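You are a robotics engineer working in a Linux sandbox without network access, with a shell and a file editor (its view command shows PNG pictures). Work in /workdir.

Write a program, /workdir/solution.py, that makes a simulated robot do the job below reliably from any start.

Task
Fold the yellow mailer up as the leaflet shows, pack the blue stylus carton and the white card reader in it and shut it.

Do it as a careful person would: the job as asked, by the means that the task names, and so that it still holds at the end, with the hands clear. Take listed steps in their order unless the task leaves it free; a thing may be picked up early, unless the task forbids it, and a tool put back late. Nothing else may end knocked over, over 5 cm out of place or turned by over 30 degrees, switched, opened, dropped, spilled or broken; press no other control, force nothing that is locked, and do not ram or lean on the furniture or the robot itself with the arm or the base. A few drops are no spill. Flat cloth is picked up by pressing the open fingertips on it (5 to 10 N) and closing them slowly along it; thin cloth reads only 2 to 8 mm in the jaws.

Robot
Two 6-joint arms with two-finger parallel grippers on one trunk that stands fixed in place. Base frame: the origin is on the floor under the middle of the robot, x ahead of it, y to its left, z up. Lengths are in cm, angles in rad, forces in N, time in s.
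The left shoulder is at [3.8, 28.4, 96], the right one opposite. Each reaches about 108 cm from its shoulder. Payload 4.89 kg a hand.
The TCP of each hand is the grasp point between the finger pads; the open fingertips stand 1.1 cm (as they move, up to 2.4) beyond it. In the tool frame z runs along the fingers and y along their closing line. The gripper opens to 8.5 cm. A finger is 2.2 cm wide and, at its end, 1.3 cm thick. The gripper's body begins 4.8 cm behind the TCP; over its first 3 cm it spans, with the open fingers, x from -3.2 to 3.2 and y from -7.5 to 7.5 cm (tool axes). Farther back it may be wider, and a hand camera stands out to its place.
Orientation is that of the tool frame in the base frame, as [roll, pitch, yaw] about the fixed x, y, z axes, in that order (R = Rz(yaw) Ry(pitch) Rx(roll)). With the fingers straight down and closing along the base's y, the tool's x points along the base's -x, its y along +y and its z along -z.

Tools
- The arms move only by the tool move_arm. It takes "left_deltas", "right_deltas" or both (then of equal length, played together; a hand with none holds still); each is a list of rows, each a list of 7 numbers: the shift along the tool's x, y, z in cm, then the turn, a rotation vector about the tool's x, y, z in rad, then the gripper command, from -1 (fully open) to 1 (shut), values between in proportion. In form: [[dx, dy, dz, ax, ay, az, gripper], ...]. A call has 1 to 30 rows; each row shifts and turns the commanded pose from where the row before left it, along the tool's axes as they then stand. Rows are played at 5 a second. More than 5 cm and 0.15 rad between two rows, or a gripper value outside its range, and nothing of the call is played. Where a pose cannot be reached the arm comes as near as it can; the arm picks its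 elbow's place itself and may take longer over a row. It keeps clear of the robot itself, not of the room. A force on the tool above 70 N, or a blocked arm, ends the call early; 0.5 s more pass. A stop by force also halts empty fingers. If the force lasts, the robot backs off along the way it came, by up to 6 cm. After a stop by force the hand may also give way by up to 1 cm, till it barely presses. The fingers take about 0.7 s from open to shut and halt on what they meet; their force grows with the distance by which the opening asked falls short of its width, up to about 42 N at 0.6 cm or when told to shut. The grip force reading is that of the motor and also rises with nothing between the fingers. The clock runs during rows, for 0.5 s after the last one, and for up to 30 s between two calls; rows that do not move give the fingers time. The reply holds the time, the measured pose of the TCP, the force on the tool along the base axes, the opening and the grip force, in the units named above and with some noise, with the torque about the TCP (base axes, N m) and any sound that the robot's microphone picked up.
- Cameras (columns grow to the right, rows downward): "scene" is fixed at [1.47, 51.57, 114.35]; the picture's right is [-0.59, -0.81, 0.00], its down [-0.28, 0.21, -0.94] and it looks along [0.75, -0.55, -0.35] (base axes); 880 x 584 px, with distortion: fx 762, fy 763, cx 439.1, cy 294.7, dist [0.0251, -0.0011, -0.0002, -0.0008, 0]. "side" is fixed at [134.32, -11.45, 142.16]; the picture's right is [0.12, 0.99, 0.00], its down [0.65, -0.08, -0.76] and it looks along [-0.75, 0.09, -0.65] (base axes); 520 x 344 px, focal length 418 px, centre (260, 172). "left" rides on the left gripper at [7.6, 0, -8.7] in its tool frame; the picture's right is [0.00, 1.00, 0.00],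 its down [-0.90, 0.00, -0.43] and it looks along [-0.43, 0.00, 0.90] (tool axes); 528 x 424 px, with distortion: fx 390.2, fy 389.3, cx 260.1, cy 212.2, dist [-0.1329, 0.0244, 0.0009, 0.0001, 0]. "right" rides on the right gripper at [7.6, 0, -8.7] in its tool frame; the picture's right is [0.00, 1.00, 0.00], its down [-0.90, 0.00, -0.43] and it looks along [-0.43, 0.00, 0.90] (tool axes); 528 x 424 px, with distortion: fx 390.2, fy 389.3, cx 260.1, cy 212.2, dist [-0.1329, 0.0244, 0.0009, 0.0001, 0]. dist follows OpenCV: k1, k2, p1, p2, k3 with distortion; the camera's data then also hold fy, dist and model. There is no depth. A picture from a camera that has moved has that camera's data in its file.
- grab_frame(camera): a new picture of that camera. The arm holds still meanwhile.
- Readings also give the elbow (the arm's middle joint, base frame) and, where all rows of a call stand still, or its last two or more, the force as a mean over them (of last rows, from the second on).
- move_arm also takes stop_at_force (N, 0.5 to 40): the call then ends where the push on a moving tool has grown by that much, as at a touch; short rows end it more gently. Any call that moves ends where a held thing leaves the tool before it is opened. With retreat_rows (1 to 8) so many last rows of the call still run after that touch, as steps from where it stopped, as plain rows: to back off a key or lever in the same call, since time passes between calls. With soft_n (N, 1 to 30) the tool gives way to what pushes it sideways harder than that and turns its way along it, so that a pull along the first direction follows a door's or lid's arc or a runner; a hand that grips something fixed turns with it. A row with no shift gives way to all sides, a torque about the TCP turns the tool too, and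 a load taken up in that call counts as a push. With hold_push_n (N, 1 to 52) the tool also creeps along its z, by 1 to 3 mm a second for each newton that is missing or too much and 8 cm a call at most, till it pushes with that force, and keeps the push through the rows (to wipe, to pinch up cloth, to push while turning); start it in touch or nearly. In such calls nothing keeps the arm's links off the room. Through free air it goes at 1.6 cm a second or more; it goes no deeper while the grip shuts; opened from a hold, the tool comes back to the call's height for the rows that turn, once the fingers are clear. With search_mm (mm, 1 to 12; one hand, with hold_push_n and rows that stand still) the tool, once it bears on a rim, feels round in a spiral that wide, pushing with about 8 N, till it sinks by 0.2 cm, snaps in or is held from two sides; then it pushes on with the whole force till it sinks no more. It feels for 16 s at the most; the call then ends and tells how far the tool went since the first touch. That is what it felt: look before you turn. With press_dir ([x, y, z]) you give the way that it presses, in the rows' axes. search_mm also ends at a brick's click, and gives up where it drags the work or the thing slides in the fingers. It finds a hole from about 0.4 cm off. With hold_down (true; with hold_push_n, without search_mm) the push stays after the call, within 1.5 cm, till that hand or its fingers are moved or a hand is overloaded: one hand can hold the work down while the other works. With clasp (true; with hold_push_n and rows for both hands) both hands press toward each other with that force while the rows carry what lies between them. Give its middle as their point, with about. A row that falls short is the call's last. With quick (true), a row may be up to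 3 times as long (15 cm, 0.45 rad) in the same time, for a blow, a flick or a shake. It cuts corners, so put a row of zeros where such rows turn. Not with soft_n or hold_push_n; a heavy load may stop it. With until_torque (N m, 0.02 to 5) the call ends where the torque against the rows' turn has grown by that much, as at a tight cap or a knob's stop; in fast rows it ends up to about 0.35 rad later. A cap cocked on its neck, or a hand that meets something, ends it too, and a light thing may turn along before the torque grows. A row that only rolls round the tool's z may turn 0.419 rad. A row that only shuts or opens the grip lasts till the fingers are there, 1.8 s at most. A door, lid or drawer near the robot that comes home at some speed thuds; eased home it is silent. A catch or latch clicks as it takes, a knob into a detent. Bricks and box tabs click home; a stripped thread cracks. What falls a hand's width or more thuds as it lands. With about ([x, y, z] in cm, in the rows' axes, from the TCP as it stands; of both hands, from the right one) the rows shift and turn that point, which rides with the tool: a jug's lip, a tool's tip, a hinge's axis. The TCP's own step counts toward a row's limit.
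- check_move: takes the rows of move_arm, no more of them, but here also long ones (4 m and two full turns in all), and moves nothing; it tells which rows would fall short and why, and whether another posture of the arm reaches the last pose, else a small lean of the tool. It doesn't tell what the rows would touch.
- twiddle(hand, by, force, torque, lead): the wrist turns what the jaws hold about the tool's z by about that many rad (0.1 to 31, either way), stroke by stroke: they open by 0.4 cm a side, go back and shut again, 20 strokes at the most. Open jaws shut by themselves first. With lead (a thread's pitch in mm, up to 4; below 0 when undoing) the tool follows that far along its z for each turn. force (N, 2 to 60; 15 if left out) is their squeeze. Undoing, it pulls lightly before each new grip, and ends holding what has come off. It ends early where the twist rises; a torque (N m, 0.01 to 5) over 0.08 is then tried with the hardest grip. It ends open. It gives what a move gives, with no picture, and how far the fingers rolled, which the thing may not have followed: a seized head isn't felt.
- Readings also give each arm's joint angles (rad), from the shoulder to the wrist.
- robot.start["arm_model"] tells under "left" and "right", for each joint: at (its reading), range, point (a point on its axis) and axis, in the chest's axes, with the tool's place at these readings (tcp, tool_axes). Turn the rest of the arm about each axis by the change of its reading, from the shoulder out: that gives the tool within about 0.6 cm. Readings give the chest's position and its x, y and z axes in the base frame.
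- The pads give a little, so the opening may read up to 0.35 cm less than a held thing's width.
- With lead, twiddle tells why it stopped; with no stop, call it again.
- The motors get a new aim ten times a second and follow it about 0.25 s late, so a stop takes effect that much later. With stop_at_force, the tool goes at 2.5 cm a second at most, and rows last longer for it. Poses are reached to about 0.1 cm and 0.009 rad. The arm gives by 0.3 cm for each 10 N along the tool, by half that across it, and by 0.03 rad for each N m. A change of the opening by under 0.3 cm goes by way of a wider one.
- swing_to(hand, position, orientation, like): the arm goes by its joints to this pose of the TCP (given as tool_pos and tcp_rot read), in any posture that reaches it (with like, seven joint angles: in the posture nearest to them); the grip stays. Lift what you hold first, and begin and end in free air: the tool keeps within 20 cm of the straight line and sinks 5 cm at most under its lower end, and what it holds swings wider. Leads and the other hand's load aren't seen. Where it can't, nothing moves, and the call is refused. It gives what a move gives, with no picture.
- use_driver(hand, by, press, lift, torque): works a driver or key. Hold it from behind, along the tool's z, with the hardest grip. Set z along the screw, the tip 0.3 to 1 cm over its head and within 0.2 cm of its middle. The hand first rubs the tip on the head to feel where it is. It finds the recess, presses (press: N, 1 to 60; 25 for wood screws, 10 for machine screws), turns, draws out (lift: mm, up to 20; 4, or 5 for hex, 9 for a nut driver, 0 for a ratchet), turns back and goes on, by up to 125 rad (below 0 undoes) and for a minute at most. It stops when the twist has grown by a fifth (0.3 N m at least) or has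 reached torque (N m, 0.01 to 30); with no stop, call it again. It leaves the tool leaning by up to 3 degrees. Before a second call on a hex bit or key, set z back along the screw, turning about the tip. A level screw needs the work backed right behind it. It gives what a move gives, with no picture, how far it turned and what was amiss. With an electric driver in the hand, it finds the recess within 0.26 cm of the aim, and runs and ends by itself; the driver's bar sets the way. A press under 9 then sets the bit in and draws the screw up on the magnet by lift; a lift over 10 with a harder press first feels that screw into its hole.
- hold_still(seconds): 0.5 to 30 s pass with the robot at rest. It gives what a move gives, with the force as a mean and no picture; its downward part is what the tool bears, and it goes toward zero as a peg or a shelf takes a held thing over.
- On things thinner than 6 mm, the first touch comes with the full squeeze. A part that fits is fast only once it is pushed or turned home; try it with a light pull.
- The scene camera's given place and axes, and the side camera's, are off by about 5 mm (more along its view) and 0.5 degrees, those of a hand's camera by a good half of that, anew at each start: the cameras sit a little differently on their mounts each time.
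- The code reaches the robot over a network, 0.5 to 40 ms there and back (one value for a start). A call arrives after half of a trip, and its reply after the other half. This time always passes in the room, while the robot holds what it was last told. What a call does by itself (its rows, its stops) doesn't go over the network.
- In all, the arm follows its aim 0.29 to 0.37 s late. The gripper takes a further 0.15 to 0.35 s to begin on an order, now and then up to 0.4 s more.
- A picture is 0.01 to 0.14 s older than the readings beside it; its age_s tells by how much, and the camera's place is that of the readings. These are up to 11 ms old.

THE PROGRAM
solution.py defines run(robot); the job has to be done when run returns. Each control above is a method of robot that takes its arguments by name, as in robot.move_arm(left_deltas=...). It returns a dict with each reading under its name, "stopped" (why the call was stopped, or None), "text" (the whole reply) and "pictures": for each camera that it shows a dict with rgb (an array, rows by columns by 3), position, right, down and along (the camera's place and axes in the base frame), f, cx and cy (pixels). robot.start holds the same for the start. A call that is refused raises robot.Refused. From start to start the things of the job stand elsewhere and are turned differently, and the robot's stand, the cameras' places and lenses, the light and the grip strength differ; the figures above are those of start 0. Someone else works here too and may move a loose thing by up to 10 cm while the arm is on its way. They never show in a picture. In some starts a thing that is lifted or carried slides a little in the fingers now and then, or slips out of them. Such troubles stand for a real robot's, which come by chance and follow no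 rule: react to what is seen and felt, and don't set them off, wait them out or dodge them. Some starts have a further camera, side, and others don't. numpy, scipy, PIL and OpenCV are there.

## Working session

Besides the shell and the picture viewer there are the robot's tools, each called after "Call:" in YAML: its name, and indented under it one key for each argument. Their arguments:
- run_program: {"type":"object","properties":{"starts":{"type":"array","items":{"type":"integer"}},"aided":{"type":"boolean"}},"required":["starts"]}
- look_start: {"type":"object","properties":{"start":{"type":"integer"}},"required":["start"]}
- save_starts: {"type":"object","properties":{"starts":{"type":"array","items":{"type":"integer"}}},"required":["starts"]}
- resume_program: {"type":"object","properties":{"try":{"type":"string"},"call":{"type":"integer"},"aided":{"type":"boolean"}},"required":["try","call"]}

Start 0 reads:
t: 0.0
left_tool_pos: [63.06, 19.14, 97.7]
left_tcp_rot: [3.141, 0.0, -3.141]
left_ft_force: [0.6, 0.0, 0.5]
left_torque: [0.0, -0.01, 0.0]
left_width: 8.54
left_gripper_force: 0.0
left_joint angles: [0.161, 0.323, 0.0, 1.623, 1.948, 1.571, 0.161]
left_elbow: [19.24, 39.1, 136.31]
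right_tool_pos: [60.86, -33.69, 100.23]
right_tcp_rot: [-3.142, 0.0, 3.142]
right_ft_force: [-0.4, 0.8, -1.2]
right_torque: [0.02, -0.02, -0.01]
right_width: 8.52
right_gripper_force: 0.1
right_joint angles: [-0.094, 0.166, 0.0, 1.754, 1.922, 1.571, -0.093]
right_elbow: [13.05, -41.82, 137.79]
chest position: [0.01, -0.0, 96.02]
chest axes: [[1.0, -0.0002, 0.0], [0.0002, 1.0, 0.0], [0.0, 0.0, 1.0]]
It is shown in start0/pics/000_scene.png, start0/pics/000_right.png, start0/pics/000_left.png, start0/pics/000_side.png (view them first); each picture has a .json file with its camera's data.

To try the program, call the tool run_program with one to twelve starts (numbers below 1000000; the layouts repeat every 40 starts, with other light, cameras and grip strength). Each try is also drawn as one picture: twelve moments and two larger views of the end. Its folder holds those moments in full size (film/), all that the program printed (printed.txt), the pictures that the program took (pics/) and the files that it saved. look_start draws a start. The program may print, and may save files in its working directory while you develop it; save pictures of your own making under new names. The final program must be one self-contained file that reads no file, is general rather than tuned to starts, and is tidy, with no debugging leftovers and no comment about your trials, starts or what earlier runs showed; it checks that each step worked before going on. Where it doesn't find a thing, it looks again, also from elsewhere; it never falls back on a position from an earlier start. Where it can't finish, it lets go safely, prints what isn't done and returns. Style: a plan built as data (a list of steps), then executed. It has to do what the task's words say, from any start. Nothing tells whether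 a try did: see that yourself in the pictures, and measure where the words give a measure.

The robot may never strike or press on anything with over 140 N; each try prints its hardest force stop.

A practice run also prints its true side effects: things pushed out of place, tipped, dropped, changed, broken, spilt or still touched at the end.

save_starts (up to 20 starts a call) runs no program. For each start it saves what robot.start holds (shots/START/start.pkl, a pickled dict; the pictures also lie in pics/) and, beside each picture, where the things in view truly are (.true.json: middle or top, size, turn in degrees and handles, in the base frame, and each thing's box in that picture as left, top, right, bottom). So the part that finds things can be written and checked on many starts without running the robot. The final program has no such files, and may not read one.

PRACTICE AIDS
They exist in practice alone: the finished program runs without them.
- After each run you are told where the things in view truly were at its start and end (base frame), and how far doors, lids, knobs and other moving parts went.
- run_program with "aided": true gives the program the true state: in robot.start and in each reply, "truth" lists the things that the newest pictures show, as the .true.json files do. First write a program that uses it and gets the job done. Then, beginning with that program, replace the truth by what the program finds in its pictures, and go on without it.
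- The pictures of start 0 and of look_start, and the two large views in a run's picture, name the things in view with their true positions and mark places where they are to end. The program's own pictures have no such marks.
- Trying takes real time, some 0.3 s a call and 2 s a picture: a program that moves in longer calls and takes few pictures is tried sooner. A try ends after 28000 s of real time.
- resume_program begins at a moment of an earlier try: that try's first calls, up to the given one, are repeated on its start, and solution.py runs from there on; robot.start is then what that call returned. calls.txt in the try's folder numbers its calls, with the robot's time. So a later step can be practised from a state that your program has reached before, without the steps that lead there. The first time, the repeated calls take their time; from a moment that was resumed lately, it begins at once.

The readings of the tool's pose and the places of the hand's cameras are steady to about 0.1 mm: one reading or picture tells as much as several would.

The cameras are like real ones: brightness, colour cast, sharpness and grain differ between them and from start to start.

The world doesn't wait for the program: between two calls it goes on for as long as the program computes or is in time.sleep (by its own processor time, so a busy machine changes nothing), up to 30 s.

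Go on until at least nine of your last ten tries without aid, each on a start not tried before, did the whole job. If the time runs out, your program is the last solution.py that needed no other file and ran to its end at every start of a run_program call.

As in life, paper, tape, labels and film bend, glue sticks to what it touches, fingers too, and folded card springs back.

```bash
cd /workdir; ls -laR . | head -60; nproc; free -g; python3 -V
```

```text
.:
total 16
drwxr-xr-x  4 agent agent 4096 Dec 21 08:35 .
drwxr-xr-x 22 root  root  4096 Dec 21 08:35 ..
drwxr-xr-x  2 agent agent 4096 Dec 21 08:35 pics
drwxr-xr-x  3 agent agent 4096 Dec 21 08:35 start0

./pics:
total 8
drwxr-xr-x 2 agent agent 4096 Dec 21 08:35 .
drwxr-xr-x 4 agent agent 4096 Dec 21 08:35 ..

./start0:
total 12
drwxr-xr-x 3 agent agent 4096 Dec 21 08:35 .
drwxr-xr-x 4 agent agent 4096 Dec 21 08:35 ..
drwxr-xr-x 2 agent agent 4096 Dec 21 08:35 pics

./start0/pics:
total 1412
drwxr-xr-x 2 agent agent   4096 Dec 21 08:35 .
drwxr-xr-x 3 agent agent   4096 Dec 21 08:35 ..
-rw-r--r-- 1 agent agent    271 Jan  1  1970 000_left.json
-rw-r--r-- 1 agent agent 291454 Jan  1  1970 000_left.png
-rw-r--r-- 1 agent agent    269 Jan  1  1970 000_right.json
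-rw-r--r-- 1 agent agent 261269 Jan  1  1970 000_right.png
-rw-r--r-- 1 agent agent    275 Jan  1  1970 000_scene.json
-rw-r--r-- 1 agent agent 600946 Jan  1  1970 000_scene.png
-rw-r--r-- 1 agent agent    195 Jan  1  1970 000_side.json
-rw-r--r-- 1 agent agent 260010 Jan  1  1970 000_side.png
2
               total        used        free      shared  buff/cache   available
Mem:               3           0           3           0           0           3
Swap:              0           0           0
Python 3.13.15
```

View /workdir/start0/pics/000_scene.png

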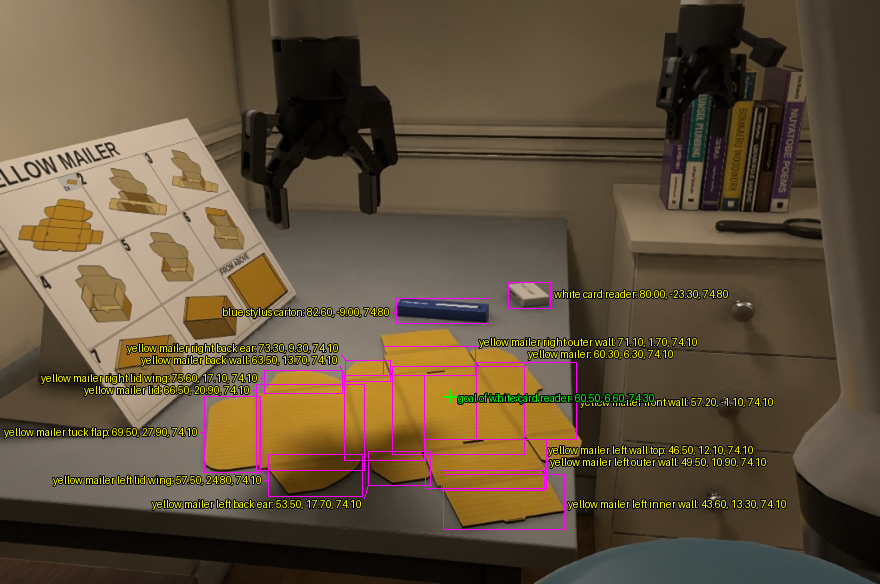

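View /workdir/start0/pics/000_right.png

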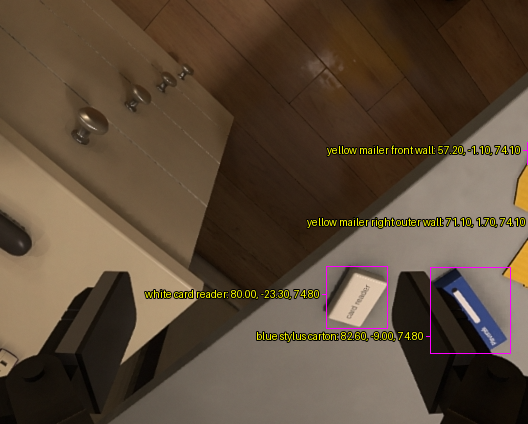

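View /workdir/start0/pics/000_left.png

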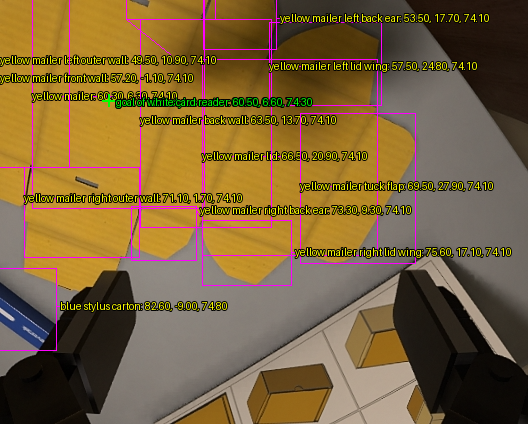

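View /workdir/start0/pics/000_side.png

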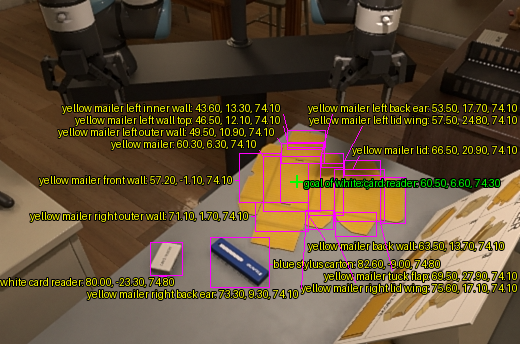

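Call:
save_starts:
  starts: [0,1,2,3,4,5,6,7,8,9,10,11,12,13,14,15,16,17,18,19]

```text
shots/0: start.pkl, pics/000_scene.true.json, pics/000_right.true.json, pics/000_left.true.json, pics/000_side.true.json
shots/1: start.pkl, pics/000_scene.true.json, pics/000_right.true.json, pics/000_left.true.json, pics/000_side.true.json
shots/2: start.pkl, pics/000_scene.true.json, pics/000_right.true.json, pics/000_left.true.json, pics/000_side.true.json
shots/3: start.pkl, pics/000_scene.true.json, pics/000_right.true.json, pics/000_left.true.json, pics/000_side.true.json
shots/4: start.pkl, pics/000_scene.true.json, pics/000_right.true.json, pics/000_left.true.json, pics/000_side.true.json
shots/5: start.pkl, pics/000_scene.true.json, pics/000_right.true.json, pics/000_left.true.json, pics/000_side.true.json
shots/6: start.pkl, pics/000_scene.true.json, pics/000_right.true.json, pics/000_left.true.json, pics/000_side.true.json
shots/7: start.pkl, pics/000_scene.true.json, pics/000_right.true.json, pics/000_left.true.json, pics/000_side.true.json
shots/8: start.pkl, pics/000_scene.true.json, pics/000_right.true.json, pics/000_left.true.json, pics/000_side.true.json
shots/9: start.pkl, pics/000_scene.true.json, pics/000_right.true.json, pics/000_left.true.json, pics/000_side.true.json
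shots/10: start.pkl, pics/000_scene.true.json, pics/000_right.true.json, pics/000_left.true.json, pics/000_side.true.json
shots/11: start.pkl, pics/000_scene.true.json, pics/000_right.true.json, pics/000_left.true.json, pics/000_side.true.json
shots/12: start.pkl, pics/000_scene.true.json, pics/000_right.true.json, pics/000_left.true.json, pics/000_side.true.json
shots/13: start.pkl, pics/000_scene.true.json, pics/000_right.true.json, pics/000_left.true.json, pics/000_side.true.json
shots/14: start.pkl, pics/000_scene.true.json, pics/000_right.true.json, pics/000_left.true.json, pics/000_side.true.json
shots/15: start.pkl, pics/000_scene.true.json, pics/000_right.true.json, pics/000_left.true.json, pics/000_side.true.json
shots/16: start.pkl, pics/000_scene.true.json, pics/000_right.true.json, pics/000_left.true.json, pics/000_side.true.json
shots/17: start.pkl, pics/000_scene.true.json, pics/000_right.true.json, pics/000_left.true.json, pics/000_side.true.json
shots/18: start.pkl, pics/000_scene.true.json, pics/000_right.true.json, pics/000_left.true.json, pics/000_side.true.json
shots/19: start.pkl, pics/000_scene.true.json, pics/000_right.true.json, pics/000_left.true.json, pics/000_side.true.json
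```

```bash
cd /workdir; cat start0/pics/*.json; ls -R shots | head -40; pip list 2>/dev/null
```

```text
{"position": [55.45, 19.13, 106.29], "right": [0.0001, 1.0, 0.0012], "down": [0.9027, -0.0006, 0.4302], "along": [0.4302, 0.0011, -0.9027], "f": 390.2, "cx": 260.1, "cy": 212.2, "fy": 389.3, "dist": [-0.1329, 0.0244, 0.0009, 0.0001, 0], "model": "radial", "age_s": 0.045}{"position": [53.29, -33.69, 109.05], "right": [0.0, 1.0, 0.0006], "down": [0.9033, -0.0003, 0.4292], "along": [0.4292, 0.0005, -0.9033], "f": 390.2, "cx": 260.1, "cy": 212.2, "fy": 389.3, "dist": [-0.1329, 0.0244, 0.0009, 0.0001, 0], "model": "radial", "age_s": 0.036}{"position": [1.47, 51.57, 114.35], "right": [-0.5915, -0.8063, 0.0], "down": [-0.2836, 0.208, -0.9361], "along": [0.7548, -0.5537, -0.3517], "f": 762.0, "cx": 439.1, "cy": 294.7, "fy": 763.0, "dist": [0.0251, -0.0011, -0.0002, -0.0008, 0], "model": "radial", "age_s": 0.032}{"position": [134.32, -11.45, 142.16], "right": [0.1246, 0.9922, 0.0], "down": [0.6461, -0.0812, -0.7589], "along": [-0.753, 0.0946, -0.6512], "f": 417.6, "cx": 260.0, "cy": 172.0, "age_s": 0.04}shots:
0
1
10
11
12
13
14
15
16
17
18
19
2
3
4
5
6
7
8
9

shots/0:
pics
start.pkl

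shots/0/pics:
000_left.json
000_left.png
000_left.true.json
000_right.json
000_right.png
000_right.true.json
000_scene.json
000_scene.png
000_scene.true.json
000_side.json
000_side.png
000_side.true.json
```

Call:
save_starts:
  starts: [20,21,22,23,24,25,26,27,28,29,30,31,32,33,34,35,36,37,38,39]

```text
shots/20: start.pkl, pics/000_scene.true.json, pics/000_right.true.json, pics/000_left.true.json, pics/000_side.true.json
shots/21: start.pkl, pics/000_scene.true.json, pics/000_right.true.json, pics/000_left.true.json, pics/000_side.true.json
shots/22: start.pkl, pics/000_scene.true.json, pics/000_right.true.json, pics/000_left.true.json, pics/000_side.true.json
shots/23: start.pkl, pics/000_scene.true.json, pics/000_right.true.json, pics/000_left.true.json, pics/000_side.true.json
shots/24: start.pkl, pics/000_scene.true.json, pics/000_right.true.json, pics/000_left.true.json, pics/000_side.true.json
shots/25: start.pkl, pics/000_scene.true.json, pics/000_right.true.json, pics/000_left.true.json, pics/000_side.true.json
shots/26: start.pkl, pics/000_scene.true.json, pics/000_right.true.json, pics/000_left.true.json, pics/000_side.true.json
shots/27: start.pkl, pics/000_scene.true.json, pics/000_right.true.json, pics/000_left.true.json, pics/000_side.true.json
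shots/28: start.pkl, pics/000_scene.true.json, pics/000_right.true.json, pics/000_left.true.json, pics/000_side.true.json
shots/29: start.pkl, pics/000_scene.true.json, pics/000_right.true.json, pics/000_left.true.json, pics/000_side.true.json
shots/30: start.pkl, pics/000_scene.true.json, pics/000_right.true.json, pics/000_left.true.json, pics/000_side.true.json
shots/31: start.pkl, pics/000_scene.true.json, pics/000_right.true.json, pics/000_left.true.json, pics/000_side.true.json
shots/32: start.pkl, pics/000_scene.true.json, pics/000_right.true.json, pics/000_left.true.json, pics/000_side.true.json
shots/33: start.pkl, pics/000_scene.true.json, pics/000_right.true.json, pics/000_left.true.json, pics/000_side.true.json
shots/34: start.pkl, pics/000_scene.true.json, pics/000_right.true.json, pics/000_left.true.json, pics/000_side.true.json
shots/35: start.pkl, pics/000_scene.true.json, pics/000_right.true.json, pics/000_left.true.json, pics/000_side.true.json
shots/36: start.pkl, pics/000_scene.true.json, pics/000_right.true.json, pics/000_left.true.json, pics/000_side.true.json
shots/37: start.pkl, pics/000_scene.true.json, pics/000_right.true.json, pics/000_left.true.json, pics/000_side.true.json
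shots/38: start.pkl, pics/000_scene.true.json, pics/000_right.true.json, pics/000_left.true.json, pics/000_side.true.json
shots/39: start.pkl, pics/000_scene.true.json, pics/000_right.true.json, pics/000_left.true.json, pics/000_side.true.json
```

```bash
cd /workdir; cat shots/0/pics/000_scene.true.json; python3 -c "
import pickle
d=pickle.load(open('shots/0/start.pkl','rb'))
for k,v in d.items():
    if k=='pictures':
        for c,p in v.items(): print(c,{a:(b if a!='rgb' else b.shape) for a,b in p.items()})
    else: print(k,':',v)
"; python3 -c "
import numpy,scipy,cv2,PIL;print(numpy.__version__,scipy.__version__,cv2.__version__,PIL.__version__)
try:
    import matplotlib; print('mpl')
except Exception as e: print(e)
try:
    import mujoco; print('mujoco')
except Exception as e: print(e)
"
```

```text
{"time_s": 0.0, "things": [{"name": "yellow mailer", "centre": [60.3, 6.3, 74.1], "size": [17.6, 10.3, 0.3], "yaw": -23.0, "tilt": 0, "foot_top_z": [74.0, 74.3], "box": [392, 366, 524, 454]}, {"name": "blue stylus carton", "centre": [82.6, -9.0, 74.8], "size": [13.0, 3.2, 1.7], "yaw": -139.0, "tilt": 0, "foot_top_z": [74.0, 75.7], "box": [396, 298, 489, 323]}, {"name": "yellow mailer inside", "top": [60.5, 6.6, 74.3], "size": [13.2, 7.6], "yaw": -23.0}, {"name": "white card reader", "centre": [80.0, -23.3, 74.8], "size": [6.6, 4.2, 1.6], "yaw": 159.0, "tilt": 0, "foot_top_z": [74.0, 75.6], "box": [508, 282, 550, 308]}, {"name": "yellow mailer lid", "centre": [66.5, 20.9, 74.1], "moves": "turns", "axis": [0.92, -0.39, 0.0], "pivot": [64.6, 16.3, 74.1], "now": -0.0, "shut_open": [90.0, 0.0], "box": [256, 384, 364, 470]}, {"name": "yellow mailer back wall", "centre": [63.5, 13.7, 74.1], "moves": "turns", "axis": [0.92, -0.39, 0.0], "pivot": [62.3, 11.0, 74.1], "now": -0.0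, "shut_open": [90.0, 0.0], "box": [344, 375, 424, 460]}, {"name": "yellow mailer left lid wing", "centre": [57.5, 24.8, 74.1], "handles": [[56.1, 26.5, 74.1]], "moves": "turns", "axis": [0.39, 0.92, 0.0], "pivot": [59.4, 23.8, 74.1], "now": 0.0, "shut_open": [90.0, 0.0], "box": [268, 454, 362, 496]}, {"name": "yellow mailer left back ear", "centre": [53.5, 17.7, 74.1], "handles": [[51.8, 18.0, 74.1]], "moves": "turns", "axis": [0.39, 0.92, 0.0], "pivot": [55.7, 17.1, 74.1], "now": 0.0, "shut_open": [90.0, 0.0], "box": [368, 451, 430, 485]}, {"name": "yellow mailer tuck flap", "centre": [69.5, 27.9, 74.1], "handles": [[70.2, 29.5, 74.1]], "moves": "turns", "axis": [0.92, -0.39, 0.0], "pivot": [68.5, 25.5, 74.1], "now": -0.0, "shut_open": [90.0, 0.0], "box": [204, 396, 260, 472]}, {"name": "yellow mailer right lid wing", "centre": [75.6, 17.1, 74.1], "handles": [[77.8, 17.3, 74.1]], "moves": "turns", "axis": [-0.39, -0.92, 0.0], "pivot": [73.6, 17.8, 74.1], "now": 0.0, "shut_open": [90.0, 0.0], "box": [264, 370, 342, 393]}, {"name": "yellow mailer right back ear", "centre": [73.3, 9.3, 74.1], "handles": [[74.7, 8.3, 74.1]], "moves": "turns", "axis": [-0.39, -0.92, 0.0], "pivot": [71.3, 10.4, 74.1], "now": 0.0, "shut_open": [90.0, 0.0], "box": [345, 360, 390, 381]}, {"name": "yellow mailer left outer wall", "centre": [49.5, 10.9, 74.1], "moves": "turns", "axis": [0.39, 0.92, 0.0], "pivot": [52.2, 9.7, 74.1], "now": -0.0, "shut_open": [90.0, 0.0], "box": [425, 439, 546, 488]}, {"name": "yellow mailer left wall top", "centre": [46.5, 12.1, 74.1], "moves": "turns", "axis": [0.39, 0.92, 0.0], "pivot": [46.9, 12.0, 74.1], "now": -0.0, "shut_open": [90.0, 0.0], "box": [441, 470, 544, 490]}, {"name": "yellow mailer right outer wall", "centre": [71.1, 1.7, 74.1], "moves": "turns",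 "axis": [-0.39, -0.92, 0.0], "pivot": [68.4, 2.8, 74.1], "now": -0.0, "shut_open": [90.0, 0.0], "box": [383, 346, 475, 375]}, {"name": "yellow mailer left inner wall", "centre": [43.6, 13.3, 74.1], "handles": [[41.7, 14.2, 74.1]], "moves": "turns", "axis": [0.39, 0.92, 0.0], "pivot": [46.2, 12.2, 74.1], "now": -0.0, "shut_open": [90.0, 0.0], "box": [443, 474, 564, 529]}, {"name": "yellow mailer front wall", "centre": [57.2, -1.1, 74.1], "moves": "turns", "axis": [-0.92, 0.39, 0.0], "pivot": [58.3, 1.5, 74.1], "now": 0.0, "shut_open": [90.0, 0.0], "box": [476, 362, 576, 439]}]}stopped : None
text : t: 0.0
left_tool_pos: [63.06, 19.14, 97.7]
left_tcp_rot: [3.141, 0.0, -3.141]
left_ft_force: [0.6, 0.0, 0.5]
left_torque: [0.0, -0.01, 0.0]
left_width: 8.54
left_gripper_force: 0.0
left_joint angles: [0.161, 0.323, 0.0, 1.623, 1.948, 1.571, 0.161]
left_elbow: [19.24, 39.1, 136.31]
right_tool_pos: [60.86, -33.69, 100.23]
right_tcp_rot: [-3.142, 0.0, 3.142]
right_ft_force: [-0.4, 0.8, -1.2]
right_torque: [0.02, -0.02, -0.01]
right_width: 8.52
right_gripper_force: 0.1
right_joint angles: [-0.094, 0.166, 0.0, 1.754, 1.922, 1.571, -0.093]
right_elbow: [13.05, -41.82, 137.79]
chest position: [0.01, -0.0, 96.02]
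chest axes: [[1.0, -0.0002, 0.0], [0.0002, 1.0, 0.0], [0.0, 0.0, 1.0]]
t : 0.0
left_tool_pos : [63.06, 19.14, 97.7]
left_tcp_rot : [3.141, 0.0, -3.141]
left_ft_force : [0.6, 0.0, 0.5]
left_torque : [0.0, -0.01, 0.0]
left_width : 8.54
left_gripper_force : 0.0
left_joint angles : [0.161, 0.323, 0.0, 1.623, 1.948, 1.571, 0.161]
left_elbow : [19.24, 39.1, 136.31]
right_tool_pos : [60.86, -33.69, 100.23]
right_tcp_rot : [-3.142, 0.0, 3.142]
right_ft_force : [-0.4, 0.8, -1.2]
right_torque : [0.02, -0.02, -0.01]
right_width : 8.52
right_gripper_force : 0.1
right_joint angles : [-0.094, 0.166, 0.0, 1.754, 1.922, 1.571, -0.093]
right_elbow : [13.05, -41.82, 137.79]
chest position : [0.01, -0.0, 96.02]
chest axes : [[1.0, -0.0002, 0.0], [0.0002, 1.0, 0.0], [0.0, 0.0, 1.0]]
scene {'position': array([  1.47,  51.57, 114.35]), 'right': array([-0.5915, -0.8063,  0.    ]), 'down': array([-0.2836,  0.208 , -0.9361]), 'along': array([ 0.7548, -0.5537, -0.3517]), 'f': 762.0, 'cx': 439.1, 'cy': 294.7, 'fy': 763.0, 'dist': array([ 0.0251, -0.0011, -0.0002, -0.0008,  0.    ]), 'model': 'radial', 'age_s': 0.032, 'rgb': (584, 880, 3)}
right {'position': array([ 53.29, -33.69, 109.05]), 'right': array([0.e+00, 1.e+00, 6.e-04]), 'down': array([ 9.033e-01, -3.000e-04,  4.292e-01]), 'along': array([ 4.292e-01,  5.000e-04, -9.033e-01]), 'f': 390.2, 'cx': 260.1, 'cy': 212.2, 'fy': 389.3, 'dist': array([-1.329e-01,  2.440e-02,  9.000e-04,  1.000e-04,  0.000e+00]), 'model': 'radial', 'age_s': 0.036, 'rgb': (424, 528, 3)}
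left {'position': array([ 55.45,  19.13, 106.29]), 'right': array([1.0e-04, 1.0e+00, 1.2e-03]), 'down': array([ 9.027e-01, -6.000e-04,  4.302e-01]), 'along': array([ 0.4302,  0.0011, -0.9027]), 'f': 390.2, 'cx': 260.1, 'cy': 212.2, 'fy': 389.3, 'dist': array([-1.329e-01,  2.440e-02,  9.000e-04,  1.000e-04,  0.000e+00]), 'model': 'radial', 'age_s': 0.045, 'rgb': (424, 528, 3)}
side {'position': array([134.32, -11.45, 142.16]), 'right': array([0.1246, 0.9922, 0.    ]), 'down': array([ 0.6461, -0.0812, -0.7589]), 'along': array([-0.753 ,  0.0946, -0.6512]), 'f': 417.6, 'cx': 260.0, 'cy': 172.0, 'age_s': 0.04, 'rgb': (344, 520, 3)}
arm_model : {'left': {'at': [0.16127, 0.32323, 0.0, 1.62333, 1.94726, 1.57115, 0.16074], 'range': [[-2.96706, 2.96706], [-1.65806, 1.95477], [0.0, 0.0], [0.03491, 2.86234], [-1.15192, 4.76475], [-2.96706, 2.96706], [-3.05433, 3.05433]], 'point': [[6.0, 42.0, 0.0], [3.79, 28.38, 0.0], [3.79, 28.38, 0.0], [19.22, 39.14, 40.3], [55.21, 33.29, 25.91], [53.17, 20.75, 25.91], [63.05, 19.15, 15.92]], 'axis': [[0.0, 0.0, -1.0], [0.1605, 0.987, 0.0], [0.0, 0.0, 0.0], [0.1605, 0.987, 0.0], [-0.1605, -0.987, 0.0], [0.987, -0.1605, 0.0006], [-0.0007, -0.0002, 1.0]], 'slides': [False, False, False, False, False, False, False], 'tcp': [63.06, 19.15, 1.71], 'tool_axes': [[-1.0, 0.0005, -0.0007], [0.0005, 1.0, 0.0002], [0.0007, 0.0002, -1.0]]}, 'right': {'at': [-0.09338, 0.16668, 0.0, 1.75475, 1.92091, 1.57115, -0.09285], 'range': [[-2.96706, 2.96706], [-1.65806, 1.95477], [0.0, 0.0], [0.03491, 2.86234], [-1.15192, 4.76475], [-2.96706, 2.96706], [-3.05433, 3.05433]], 'point': [[6.0, -42.0, 0.0], [7.29, -28.26, 0.0], [7.29, -28.26, 0.0], [13.08, -41.96, 41.91], [49.74, -45.39, 28.45], [50.92, -32.75, 28.45], [60.88, -33.68, 18.45]], 'axis': [[0.0, 0.0, 1.0], [0.0933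, 0.9956, 0.0], [0.0, 0.0, 0.0], [0.0933, 0.9956, 0.0], [-0.0933, -0.9956, 0.0], [-0.9956, 0.0933, 0.0004], [-0.0004, -0.0003, -1.0]], 'slides': [False, False, False, False, False, False, False], 'tcp': [60.87, -33.69, 4.24], 'tool_axes': [[-1.0, 0.0005, 0.0004], [0.0005, 1.0, -0.0003], [-0.0004, -0.0003, -1.0]]}}
2.3.5 1.16.1 4.12.0 12.3.0
No module named 'matplotlib'
mujoco
```

```bash
cd /workdir; mkdir -p dev; cat > dev/summ.py <<'E'
import json,pickle,glob
for s in range(40):
    T={}
    cams=[]
    for f in sorted(glob.glob(f'shots/{s}/pics/*.true.json')):
        cams.append(f.split('_')[-1].split('.')[0][:2])
        for t in json.load(open(f))['things']: T[t['name']]=t
    d=pickle.load(open(f'shots/{s}/start.pkl','rb'))
    out=[]
    for n,t in T.items():
        if 'size' in t and 'inside' not in n: out.append(f"{n[:12]} {t['centre']} {t['size']} {t['yaw']}")
    print(s,cams,d['chest position'],' | '.join(out))
E
python3 dev/summ.py; python3 -c "import mujoco;print(mujoco.__version__)"; ls $(python3 -c "import numpy,os;print(os.path.dirname(os.path.dirname(numpy.__file__)))")
```

```text
0 ['le', 'ri', 'sc', 'si'] [0.01, -0.0, 96.02] yellow maile [60.3, 6.3, 74.1] [17.6, 10.3, 0.3] -23.0 | blue stylus  [82.6, -9.0, 74.8] [13.0, 3.2, 1.7] -139.0 | white card r [80.0, -23.3, 74.8] [6.6, 4.2, 1.6] 159.0
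1 ['le', 'ri', 'sc', 'si'] [-0.02, 0.01, 96.01] yellow maile [70.5, 11.4, 74.1] [17.6, 10.3, 0.3] 59.0 | blue stylus  [99.2, -5.4, 74.8] [13.0, 3.2, 1.7] -174.0 | white card r [79.5, -9.1, 74.8] [6.6, 4.2, 1.6] 65.0
2 ['le', 'ri', 'sc', 'si'] [-0.01, 0.01, 96.0] yellow maile [66.8, 2.6, 74.1] [17.6, 10.3, 0.3] -30.0 | blue stylus  [86.1, -22.6, 74.8] [13.0, 3.2, 1.7] -111.0 | white card r [95.3, -12.1, 74.8] [6.6, 4.2, 1.6] 172.0
3 ['le', 'ri', 'sc', 'si'] [0.02, -0.01, 96.0] yellow maile [67.2, 19.0, 74.1] [17.6, 10.3, 0.3] -148.0 | blue stylus  [94.3, 2.3, 74.8] [13.0, 3.2, 1.7] -19.0 | white card r [89.8, -6.5, 74.8] [6.6, 4.2, 1.6] 111.0 | magnifying g [66.5, -56.6, 82.9] [19.0, 8.3, 1.8] -131.0 | lid [54.4, -87.0, 90.8] [20.2, 20.2, 3.4] -140.0 | biscuit tin [54.4, -87.0, 86.2] [19.6, 19.6, 8.5] -140.0
4 ['le', 'ri', 'sc', 'si'] [0.0, -0.01, 96.0] yellow maile [77.4, 1.7, 74.1] [17.6, 10.3, 0.3] -63.0 | blue stylus  [101.6, -16.5, 74.8] [13.0, 3.2, 1.7] -175.0 | white card r [91.7, -24.2, 74.8] [6.6, 4.2, 1.6] 4.0 | magnifying g [66.5, -56.6, 82.9] [19.0, 8.3, 1.8] -131.0 | paperback [79.1, -70.2, 90.9] [2.2, 11.2, 17.8] -135.0 | book [84.5, -68.3, 93.7] [3.2, 16.0, 23.5] -135.0
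5 ['le', 'ri', 'sc', 'si'] [0.02, 0.0, 96.01] yellow maile [63.9, 6.0, 74.1] [17.6, 10.3, 0.3] -26.0 | blue stylus  [102.6, -7.3, 74.8] [13.0, 3.2, 1.7] -114.0 | white card r [87.1, 9.8, 74.8] [6.6, 4.2, 1.6] -92.0 | magnifying g [66.5, -56.6, 82.9] [19.0, 8.3, 1.8] -131.0
6 ['le', 'ri', 'sc', 'si'] [0.0, 0.01, 96.0] yellow maile [69.1, 7.2, 74.1] [17.6, 10.3, 0.3] -77.0 | blue stylus  [88.8, -19.3, 74.8] [13.0, 3.2, 1.7] -16.0 | white card r [98.9, 0.0, 74.8] [6.6, 4.2, 1.6] -175.0 | leaflet [96.3, 36.0, 87.3] [42.0, 19.3, 26.5] -45.0
7 ['le', 'ri', 'sc', 'si'] [0.01, -0.01, 96.0] yellow maile [64.1, -1.9, 74.1] [17.6, 10.3, 0.3] -51.0 | blue stylus  [100.8, -3.8, 74.8] [13.0, 3.2, 1.7] -48.0 | white card r [89.0, -19.4, 74.8] [6.6, 4.2, 1.6] 102.0 | leaflet [95.9, 25.7, 87.3] [42.0, 19.3, 26.5] -53.0
8 ['le', 'ri', 'sc', 'si'] [-0.01, 0.0, 95.99] yellow maile [68.6, 5.3, 74.1] [17.6, 10.3, 0.3] -43.0 | blue stylus  [97.3, 2.4, 74.8] [13.0, 3.2, 1.7] -29.0 | white card r [90.0, -18.2, 74.8] [6.6, 4.2, 1.6] -163.0 | magnifying g [73.5, -56.6, 82.9] [19.0, 8.3, 1.8] -131.0
9 ['le', 'ri', 'sc', 'si'] [0.0, 0.01, 96.0] yellow maile [69.2, 1.8, 74.1] [17.6, 10.3, 0.3] -43.0 | blue stylus  [94.0, -2.3, 74.8] [13.0, 3.2, 1.7] 45.0 | white card r [97.3, -20.3, 74.8] [6.6, 4.2, 1.6] 0.0 | magnifying g [66.5, -56.6, 82.9] [19.0, 8.3, 1.8] -131.0 | paperback [89.5, -59.8, 90.9] [2.2, 11.2, 17.8] -135.0
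10 ['le', 'ri', 'sc', 'si'] [0.01, -0.01, 96.0] yellow maile [73.3, -0.1, 74.1] [17.6, 10.3, 0.3] -30.0 | blue stylus  [105.4, -9.2, 74.8] [13.0, 3.2, 1.7] 21.0 | white card r [90.9, -28.4, 74.8] [6.6, 4.2, 1.6] -42.0
11 ['le', 'ri', 'sc', 'si'] [0.01, -0.01, 95.99] yellow maile [65.8, -1.5, 74.1] [17.6, 10.3, 0.3] -55.0 | blue stylus  [97.1, -13.8, 74.8] [13.0, 3.2, 1.7] 170.0 | white card r [87.0, -22.3, 74.8] [6.6, 4.2, 1.6] 51.0
12 ['le', 'ri', 'sc', 'si'] [-0.0, -0.01, 96.01] yellow maile [67.7, 2.1, 74.1] [17.6, 10.3, 0.3] 170.0 | blue stylus  [88.4, -10.8, 74.8] [13.0, 3.2, 1.7] 49.0 | white card r [87.8, -28.4, 74.8] [6.6, 4.2, 1.6] 59.0 | magnifying g [66.5, -63.7, 82.9] [19.0, 8.3, 1.8] -131.0
13 ['le', 'ri', 'sc', 'si'] [-0.0, 0.0, 96.01] yellow maile [74.3, 14.1, 74.1] [17.6, 10.3, 0.3] -110.0 | blue stylus  [99.9, -10.3, 74.8] [13.0, 3.2, 1.7] -48.0 | white card r [95.6, -19.9, 74.8] [6.6, 4.2, 1.6] 92.0 | lid [58.0, -83.5, 90.8] [20.2, 20.2, 3.4] -140.0 | biscuit tin [58.0, -83.5, 86.2] [19.6, 19.6, 8.5] -140.0 | magnifying g [70.0, -53.0, 82.9] [19.0, 8.3, 1.8] -131.0
14 ['le', 'ri', 'sc', 'si'] [0.02, 0.01, 96.0] yellow maile [72.5, -3.7, 74.1] [17.6, 10.3, 0.3] -47.0 | blue stylus  [102.8, -3.6, 74.8] [13.0, 3.2, 1.7] -25.0 | white card r [94.9, -10.9, 74.8] [6.6, 4.2, 1.6] 53.0 | magnifying g [70.0, -60.1, 82.9] [19.0, 8.3, 1.8] -131.0 | leaflet [101.9, 29.3, 87.3] [42.0, 19.3, 26.5] -44.0
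15 ['le', 'ri', 'sc', 'si'] [-0.0, -0.01, 95.99] yellow maile [69.5, 9.8, 74.1] [17.6, 10.3, 0.3] -33.0 | blue stylus  [94.6, -6.0, 74.8] [13.0, 3.2, 1.7] 139.0 | white card r [91.3, -13.5, 74.8] [6.6, 4.2, 1.6] -163.0
16 ['le', 'ri', 'sc', 'si'] [0.01, -0.0, 96.01] yellow maile [66.6, 16.9, 74.1] [17.6, 10.3, 0.3] 157.0 | blue stylus  [97.2, 2.7, 74.8] [13.0, 3.2, 1.7] -16.0 | white card r [91.3, -20.6, 74.8] [6.6, 4.2, 1.6] -126.0
17 ['le', 'ri', 'sc', 'si'] [-0.01, 0.02, 95.99] yellow maile [69.0, 7.1, 74.1] [17.6, 10.3, 0.3] -96.0 | blue stylus  [84.9, -17.3, 74.8] [13.0, 3.2, 1.7] 129.0 | white card r [102.9, -6.2, 74.8] [6.6, 4.2, 1.6] -56.0 | magnifying g [66.5, -56.6, 82.9] [19.0, 8.3, 1.8] -131.0
18 ['le', 'ri', 'sc', 'si'] [0.02, 0.02, 96.01] yellow maile [68.4, 15.7, 74.1] [17.6, 10.3, 0.3] -81.0 | blue stylus  [96.3, -0.2, 74.8] [13.0, 3.2, 1.7] -76.0 | white card r [85.4, -9.8, 74.8] [6.6, 4.2, 1.6] 13.0 | magnifying g [66.5, -56.6, 82.9] [19.0, 8.3, 1.8] -131.0
19 ['le', 'ri', 'sc', 'si'] [0.0, -0.0, 95.98] yellow maile [68.9, 11.8, 74.1] [17.6, 10.3, 0.3] -23.0 | blue stylus  [99.7, -1.2, 74.8] [13.0, 3.2, 1.7] 143.0 | white card r [100.2, -12.8, 74.8] [6.6, 4.2, 1.6] -29.0
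20 ['le', 'ri', 'sc', 'si'] [-0.01, -0.02, 96.0] yellow maile [65.0, 2.1, 74.1] [17.6, 10.3, 0.3] -21.0 | blue stylus  [97.2, -8.3, 74.8] [13.0, 3.2, 1.7] -72.0 | white card r [92.0, -20.8, 74.8] [6.6, 4.2, 1.6] -73.0
21 ['le', 'ri', 'sc', 'si'] [0.0, -0.0, 96.0] yellow maile [62.7, -1.0, 74.1] [17.6, 10.3, 0.3] -50.0 | blue stylus  [99.2, -1.9, 74.8] [13.0, 3.2, 1.7] -47.0 | white card r [94.2, -21.7, 74.8] [6.6, 4.2, 1.6] -13.0
22 ['le', 'ri', 'sc', 'si'] [0.01, -0.0, 96.0] yellow maile [73.3, 11.4, 74.1] [17.6, 10.3, 0.3] -153.0 | blue stylus  [99.4, 2.2, 74.8] [13.0, 3.2, 1.7] -115.0 | white card r [94.5, -13.4, 74.8] [6.6, 4.2, 1.6] -91.0 | leaflet [97.5, 35.1, 87.3] [42.0, 19.3, 26.5] -41.0 | magnifying g [66.5, -56.6, 82.9] [19.0, 8.3, 1.8] -131.0 | paperback [89.5, -59.8, 90.9] [2.2, 11.2, 17.8] -135.0 | book [89.2, -63.5, 93.7] [3.2, 16.0, 23.5] -135.0
23 ['le', 'ri', 'sc', 'si'] [-0.01, 0.0, 96.01] yellow maile [63.8, 1.5, 74.1] [17.6, 10.3, 0.3] -27.0 | blue stylus  [76.3, -19.5, 74.8] [13.0, 3.2, 1.7] -44.0 | white card r [89.8, -16.6, 74.8] [6.6, 4.2, 1.6] -45.0
24 ['le', 'ri', 'sc', 'si'] [0.0, -0.03, 96.0] yellow maile [69.4, -1.2, 74.1] [17.6, 10.3, 0.3] -36.0 | blue stylus  [93.4, -5.5, 74.8] [13.0, 3.2, 1.7] 140.0 | white card r [76.4, -22.8, 74.8] [6.6, 4.2, 1.6] 29.0 | magnifying g [66.5, -63.7, 82.9] [19.0, 8.3, 1.8] -131.0
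25 ['le', 'ri', 'sc', 'si'] [-0.01, 0.0, 95.99] yellow maile [69.7, 13.1, 74.1] [17.6, 10.3, 0.3] -63.0 | blue stylus  [102.2, -15.7, 74.8] [13.0, 3.2, 1.7] 4.0 | white card r [88.0, -12.9, 74.8] [6.6, 4.2, 1.6] 142.0 | magnifying g [66.5, -56.6, 82.9] [19.0, 8.3, 1.8] -131.0
26 ['le', 'ri', 'sc', 'si'] [-0.01, -0.0, 96.0] yellow maile [74.2, 2.1, 74.1] [17.6, 10.3, 0.3] -35.0 | blue stylus  [102.5, -10.2, 74.8] [13.0, 3.2, 1.7] -145.0 | white card r [85.0, -18.9, 74.8] [6.6, 4.2, 1.6] 119.0 | leaflet [98.5, 34.7, 87.3] [42.0, 19.3, 26.5] -45.0
27 ['le', 'ri', 'sc', 'si'] [0.01, -0.01, 95.97] yellow maile [70.9, 1.6, 74.1] [17.6, 10.3, 0.3] -27.0 | blue stylus  [89.5, -21.7, 74.8] [13.0, 3.2, 1.7] 161.0 | white card r [95.2, 1.5, 74.8] [6.6, 4.2, 1.6] 180.0
28 ['le', 'ri', 'sc', 'si'] [0.0, -0.02, 95.99] yellow maile [64.6, 6.1, 74.1] [17.6, 10.3, 0.3] -79.0 | blue stylus  [92.6, -15.2, 74.8] [13.0, 3.2, 1.7] 106.0 | white card r [85.1, -27.5, 74.8] [6.6, 4.2, 1.6] 128.0 | leaflet [94.8, 26.8, 87.3] [42.0, 19.3, 26.5] -38.0
29 ['le', 'ri', 'sc', 'si'] [-0.01, 0.01, 96.02] yellow maile [75.1, 10.2, 74.1] [17.6, 10.3, 0.3] 8.0 | blue stylus  [95.3, -6.0, 74.8] [13.0, 3.2, 1.7] -156.0 | white card r [79.1, -14.9, 74.8] [6.6, 4.2, 1.6] -122.0
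30 ['le', 'ri', 'sc', 'si'] [-0.01, -0.0, 95.99] yellow maile [71.9, 6.3, 74.1] [17.6, 10.3, 0.3] -14.0 | blue stylus  [98.7, -4.4, 74.8] [13.0, 3.2, 1.7] -90.0 | white card r [86.2, -12.2, 74.8] [6.6, 4.2, 1.6] -86.0 | magnifying g [70.0, -60.1, 82.9] [19.0, 8.3, 1.8] -131.0
31 ['le', 'ri', 'sc', 'si'] [0.0, 0.01, 96.0] yellow maile [66.5, 12.5, 74.1] [17.6, 10.3, 0.3] -61.0 | blue stylus  [87.3, -0.1, 74.8] [13.0, 3.2, 1.7] -140.0 | white card r [93.5, -23.9, 74.8] [6.6, 4.2, 1.6] -164.0 | magnifying g [66.5, -56.6, 82.9] [19.0, 8.3, 1.8] -131.0 | lid [54.4, -87.0, 90.8] [20.2, 20.2, 3.4] -140.0 | biscuit tin [54.4, -87.0, 86.2] [19.6, 19.6, 8.5] -140.0
32 ['le', 'ri', 'sc', 'si'] [0.0, 0.01, 96.0] yellow maile [70.7, 2.5, 74.1] [17.6, 10.3, 0.3] -67.0 | blue stylus  [105.3, -6.2, 74.8] [13.0, 3.2, 1.7] -154.0 | white card r [92.0, -19.5, 74.8] [6.6, 4.2, 1.6] 72.0
33 ['le', 'ri', 'sc', 'si'] [-0.01, -0.0, 95.99] yellow maile [68.9, 6.1, 74.1] [17.6, 10.3, 0.3] -69.0 | blue stylus  [98.0, -8.2, 74.8] [13.0, 3.2, 1.7] 116.0 | white card r [87.9, -20.9, 74.8] [6.6, 4.2, 1.6] 37.0 | magnifying g [66.5, -56.6, 82.9] [19.0, 8.3, 1.8] -131.0
34 ['le', 'ri', 'sc', 'si'] [-0.01, -0.0, 95.99] yellow maile [67.2, 7.2, 74.1] [17.6, 10.3, 0.3] 90.0 | blue stylus  [94.5, -10.9, 74.8] [13.0, 3.2, 1.7] 10.0 | white card r [82.6, -6.6, 74.8] [6.6, 4.2, 1.6] 28.0
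35 ['le', 'ri', 'sc', 'si'] [0.02, 0.0, 96.01] yellow maile [64.1, 10.7, 74.1] [17.6, 10.3, 0.3] -27.0 | blue stylus  [86.5, -16.1, 74.8] [13.0, 3.2, 1.7] 81.0 | white card r [96.4, -2.1, 74.8] [6.6, 4.2, 1.6] -51.0
36 ['le', 'ri', 'sc', 'si'] [0.0, -0.01, 95.99] yellow maile [66.4, 10.4, 74.1] [17.6, 10.3, 0.3] -49.0 | blue stylus  [94.3, -4.8, 74.8] [13.0, 3.2, 1.7] -130.0 | white card r [84.8, -18.6, 74.8] [6.6, 4.2, 1.6] 46.0
37 ['le', 'ri', 'sc', 'si'] [-0.02, 0.01, 95.98] yellow maile [77.9, -2.9, 74.1] [17.6, 10.3, 0.3] -11.0 | blue stylus  [92.2, -18.1, 74.8] [13.0, 3.2, 1.7] -155.0 | white card r [103.2, -25.8, 74.8] [6.6, 4.2, 1.6] 41.0
38 ['le', 'ri', 'sc', 'si'] [0.0, 0.01, 96.01] yellow maile [67.5, 3.9, 74.1] [17.6, 10.3, 0.3] -40.0 | blue stylus  [94.4, -10.2, 74.8] [13.0, 3.2, 1.7] 48.0 | white card r [92.1, 6.1, 74.8] [6.6, 4.2, 1.6] -142.0
39 ['le', 'ri', 'sc', 'si'] [0.01, 0.0, 96.0] yellow maile [65.2, 9.7, 74.1] [17.6, 10.3, 0.3] -110.0 | blue stylus  [91.6, -17.9, 74.8] [13.0, 3.2, 1.7] 103.0 | white card r [77.1, -19.4, 74.8] [6.6, 4.2, 1.6] 32.0 | leaflet [94.6, 30.0, 87.3] [42.0, 19.3, 26.5] -45.0
3.10.0
OpenGL
PIL
__pycache__
absl
absl_py-2.2.2.dist-info
etils
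etils-1.12.0.dist-info
fsspec
fsspec-2024.12.0.dist-info
glfw
glfw-2.10.0.dist-info
importlib_resources
importlib_resources-6.4.4.dist-info
mujoco
mujoco-3.10.0.dist-info
mujoco.libs
numpy
numpy-2.3.5.dist-info
numpy.libs
pillow-12.3.0.dist-info
pillow.libs
pyopengl-3.1.10.dist-info
scipy
scipy-1.16.1.dist-info
scipy.libs
typing_extensions-4.15.0.dist-info
typing_extensions.py
zipp
zipp-3.21.0.dist-info
```

```bash
cd /workdir; cat > dev/mont.py <<'E'
import sys,cv2,numpy as np
def mont(files,out,cols,w,labels=None):
    ims=[]
    for i,f in enumerate(files):
        im=cv2.imread(f) if isinstance(f,str) else f
        h=int(im.shape[0]*w/im.shape[1])
        im=cv2.resize(im,(w,h),interpolation=cv2.INTER_AREA)
        cv2.putText(im,labels[i] if labels else str(i),(4,16),0,0.55,(0,255,0),2)
        ims.append(im)
    H=max(i.shape[0] for i in ims)
    ims=[np.pad(i,((0,H-i.shape[0]),(0,0),(0,0))) for i in ims]
    while len(ims)%cols: ims.append(ims[0]*0)
    cv2.imwrite(out,np.vstack([np.hstack(ims[i:i+cols]) for i in range(0,len(ims),cols)]))
if __name__=='__main__':
    fs=sys.argv[4:]
    mont(fs,sys.argv[1],int(sys.argv[2]),int(sys.argv[3]),[f.split('/')[-1][:-4] for f in fs])
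E
python3 -c "
import sys;sys.path.insert(0,'dev')
from mont import mont
for k in range(3):
  r=range(k*12,k*12+12)
  mont([f'shots/{s}/pics/000_scene.png' for s in r],f'pics/m{k}.png',3,600,[str(s) for s in r])
"
```

```text
(no output)
```

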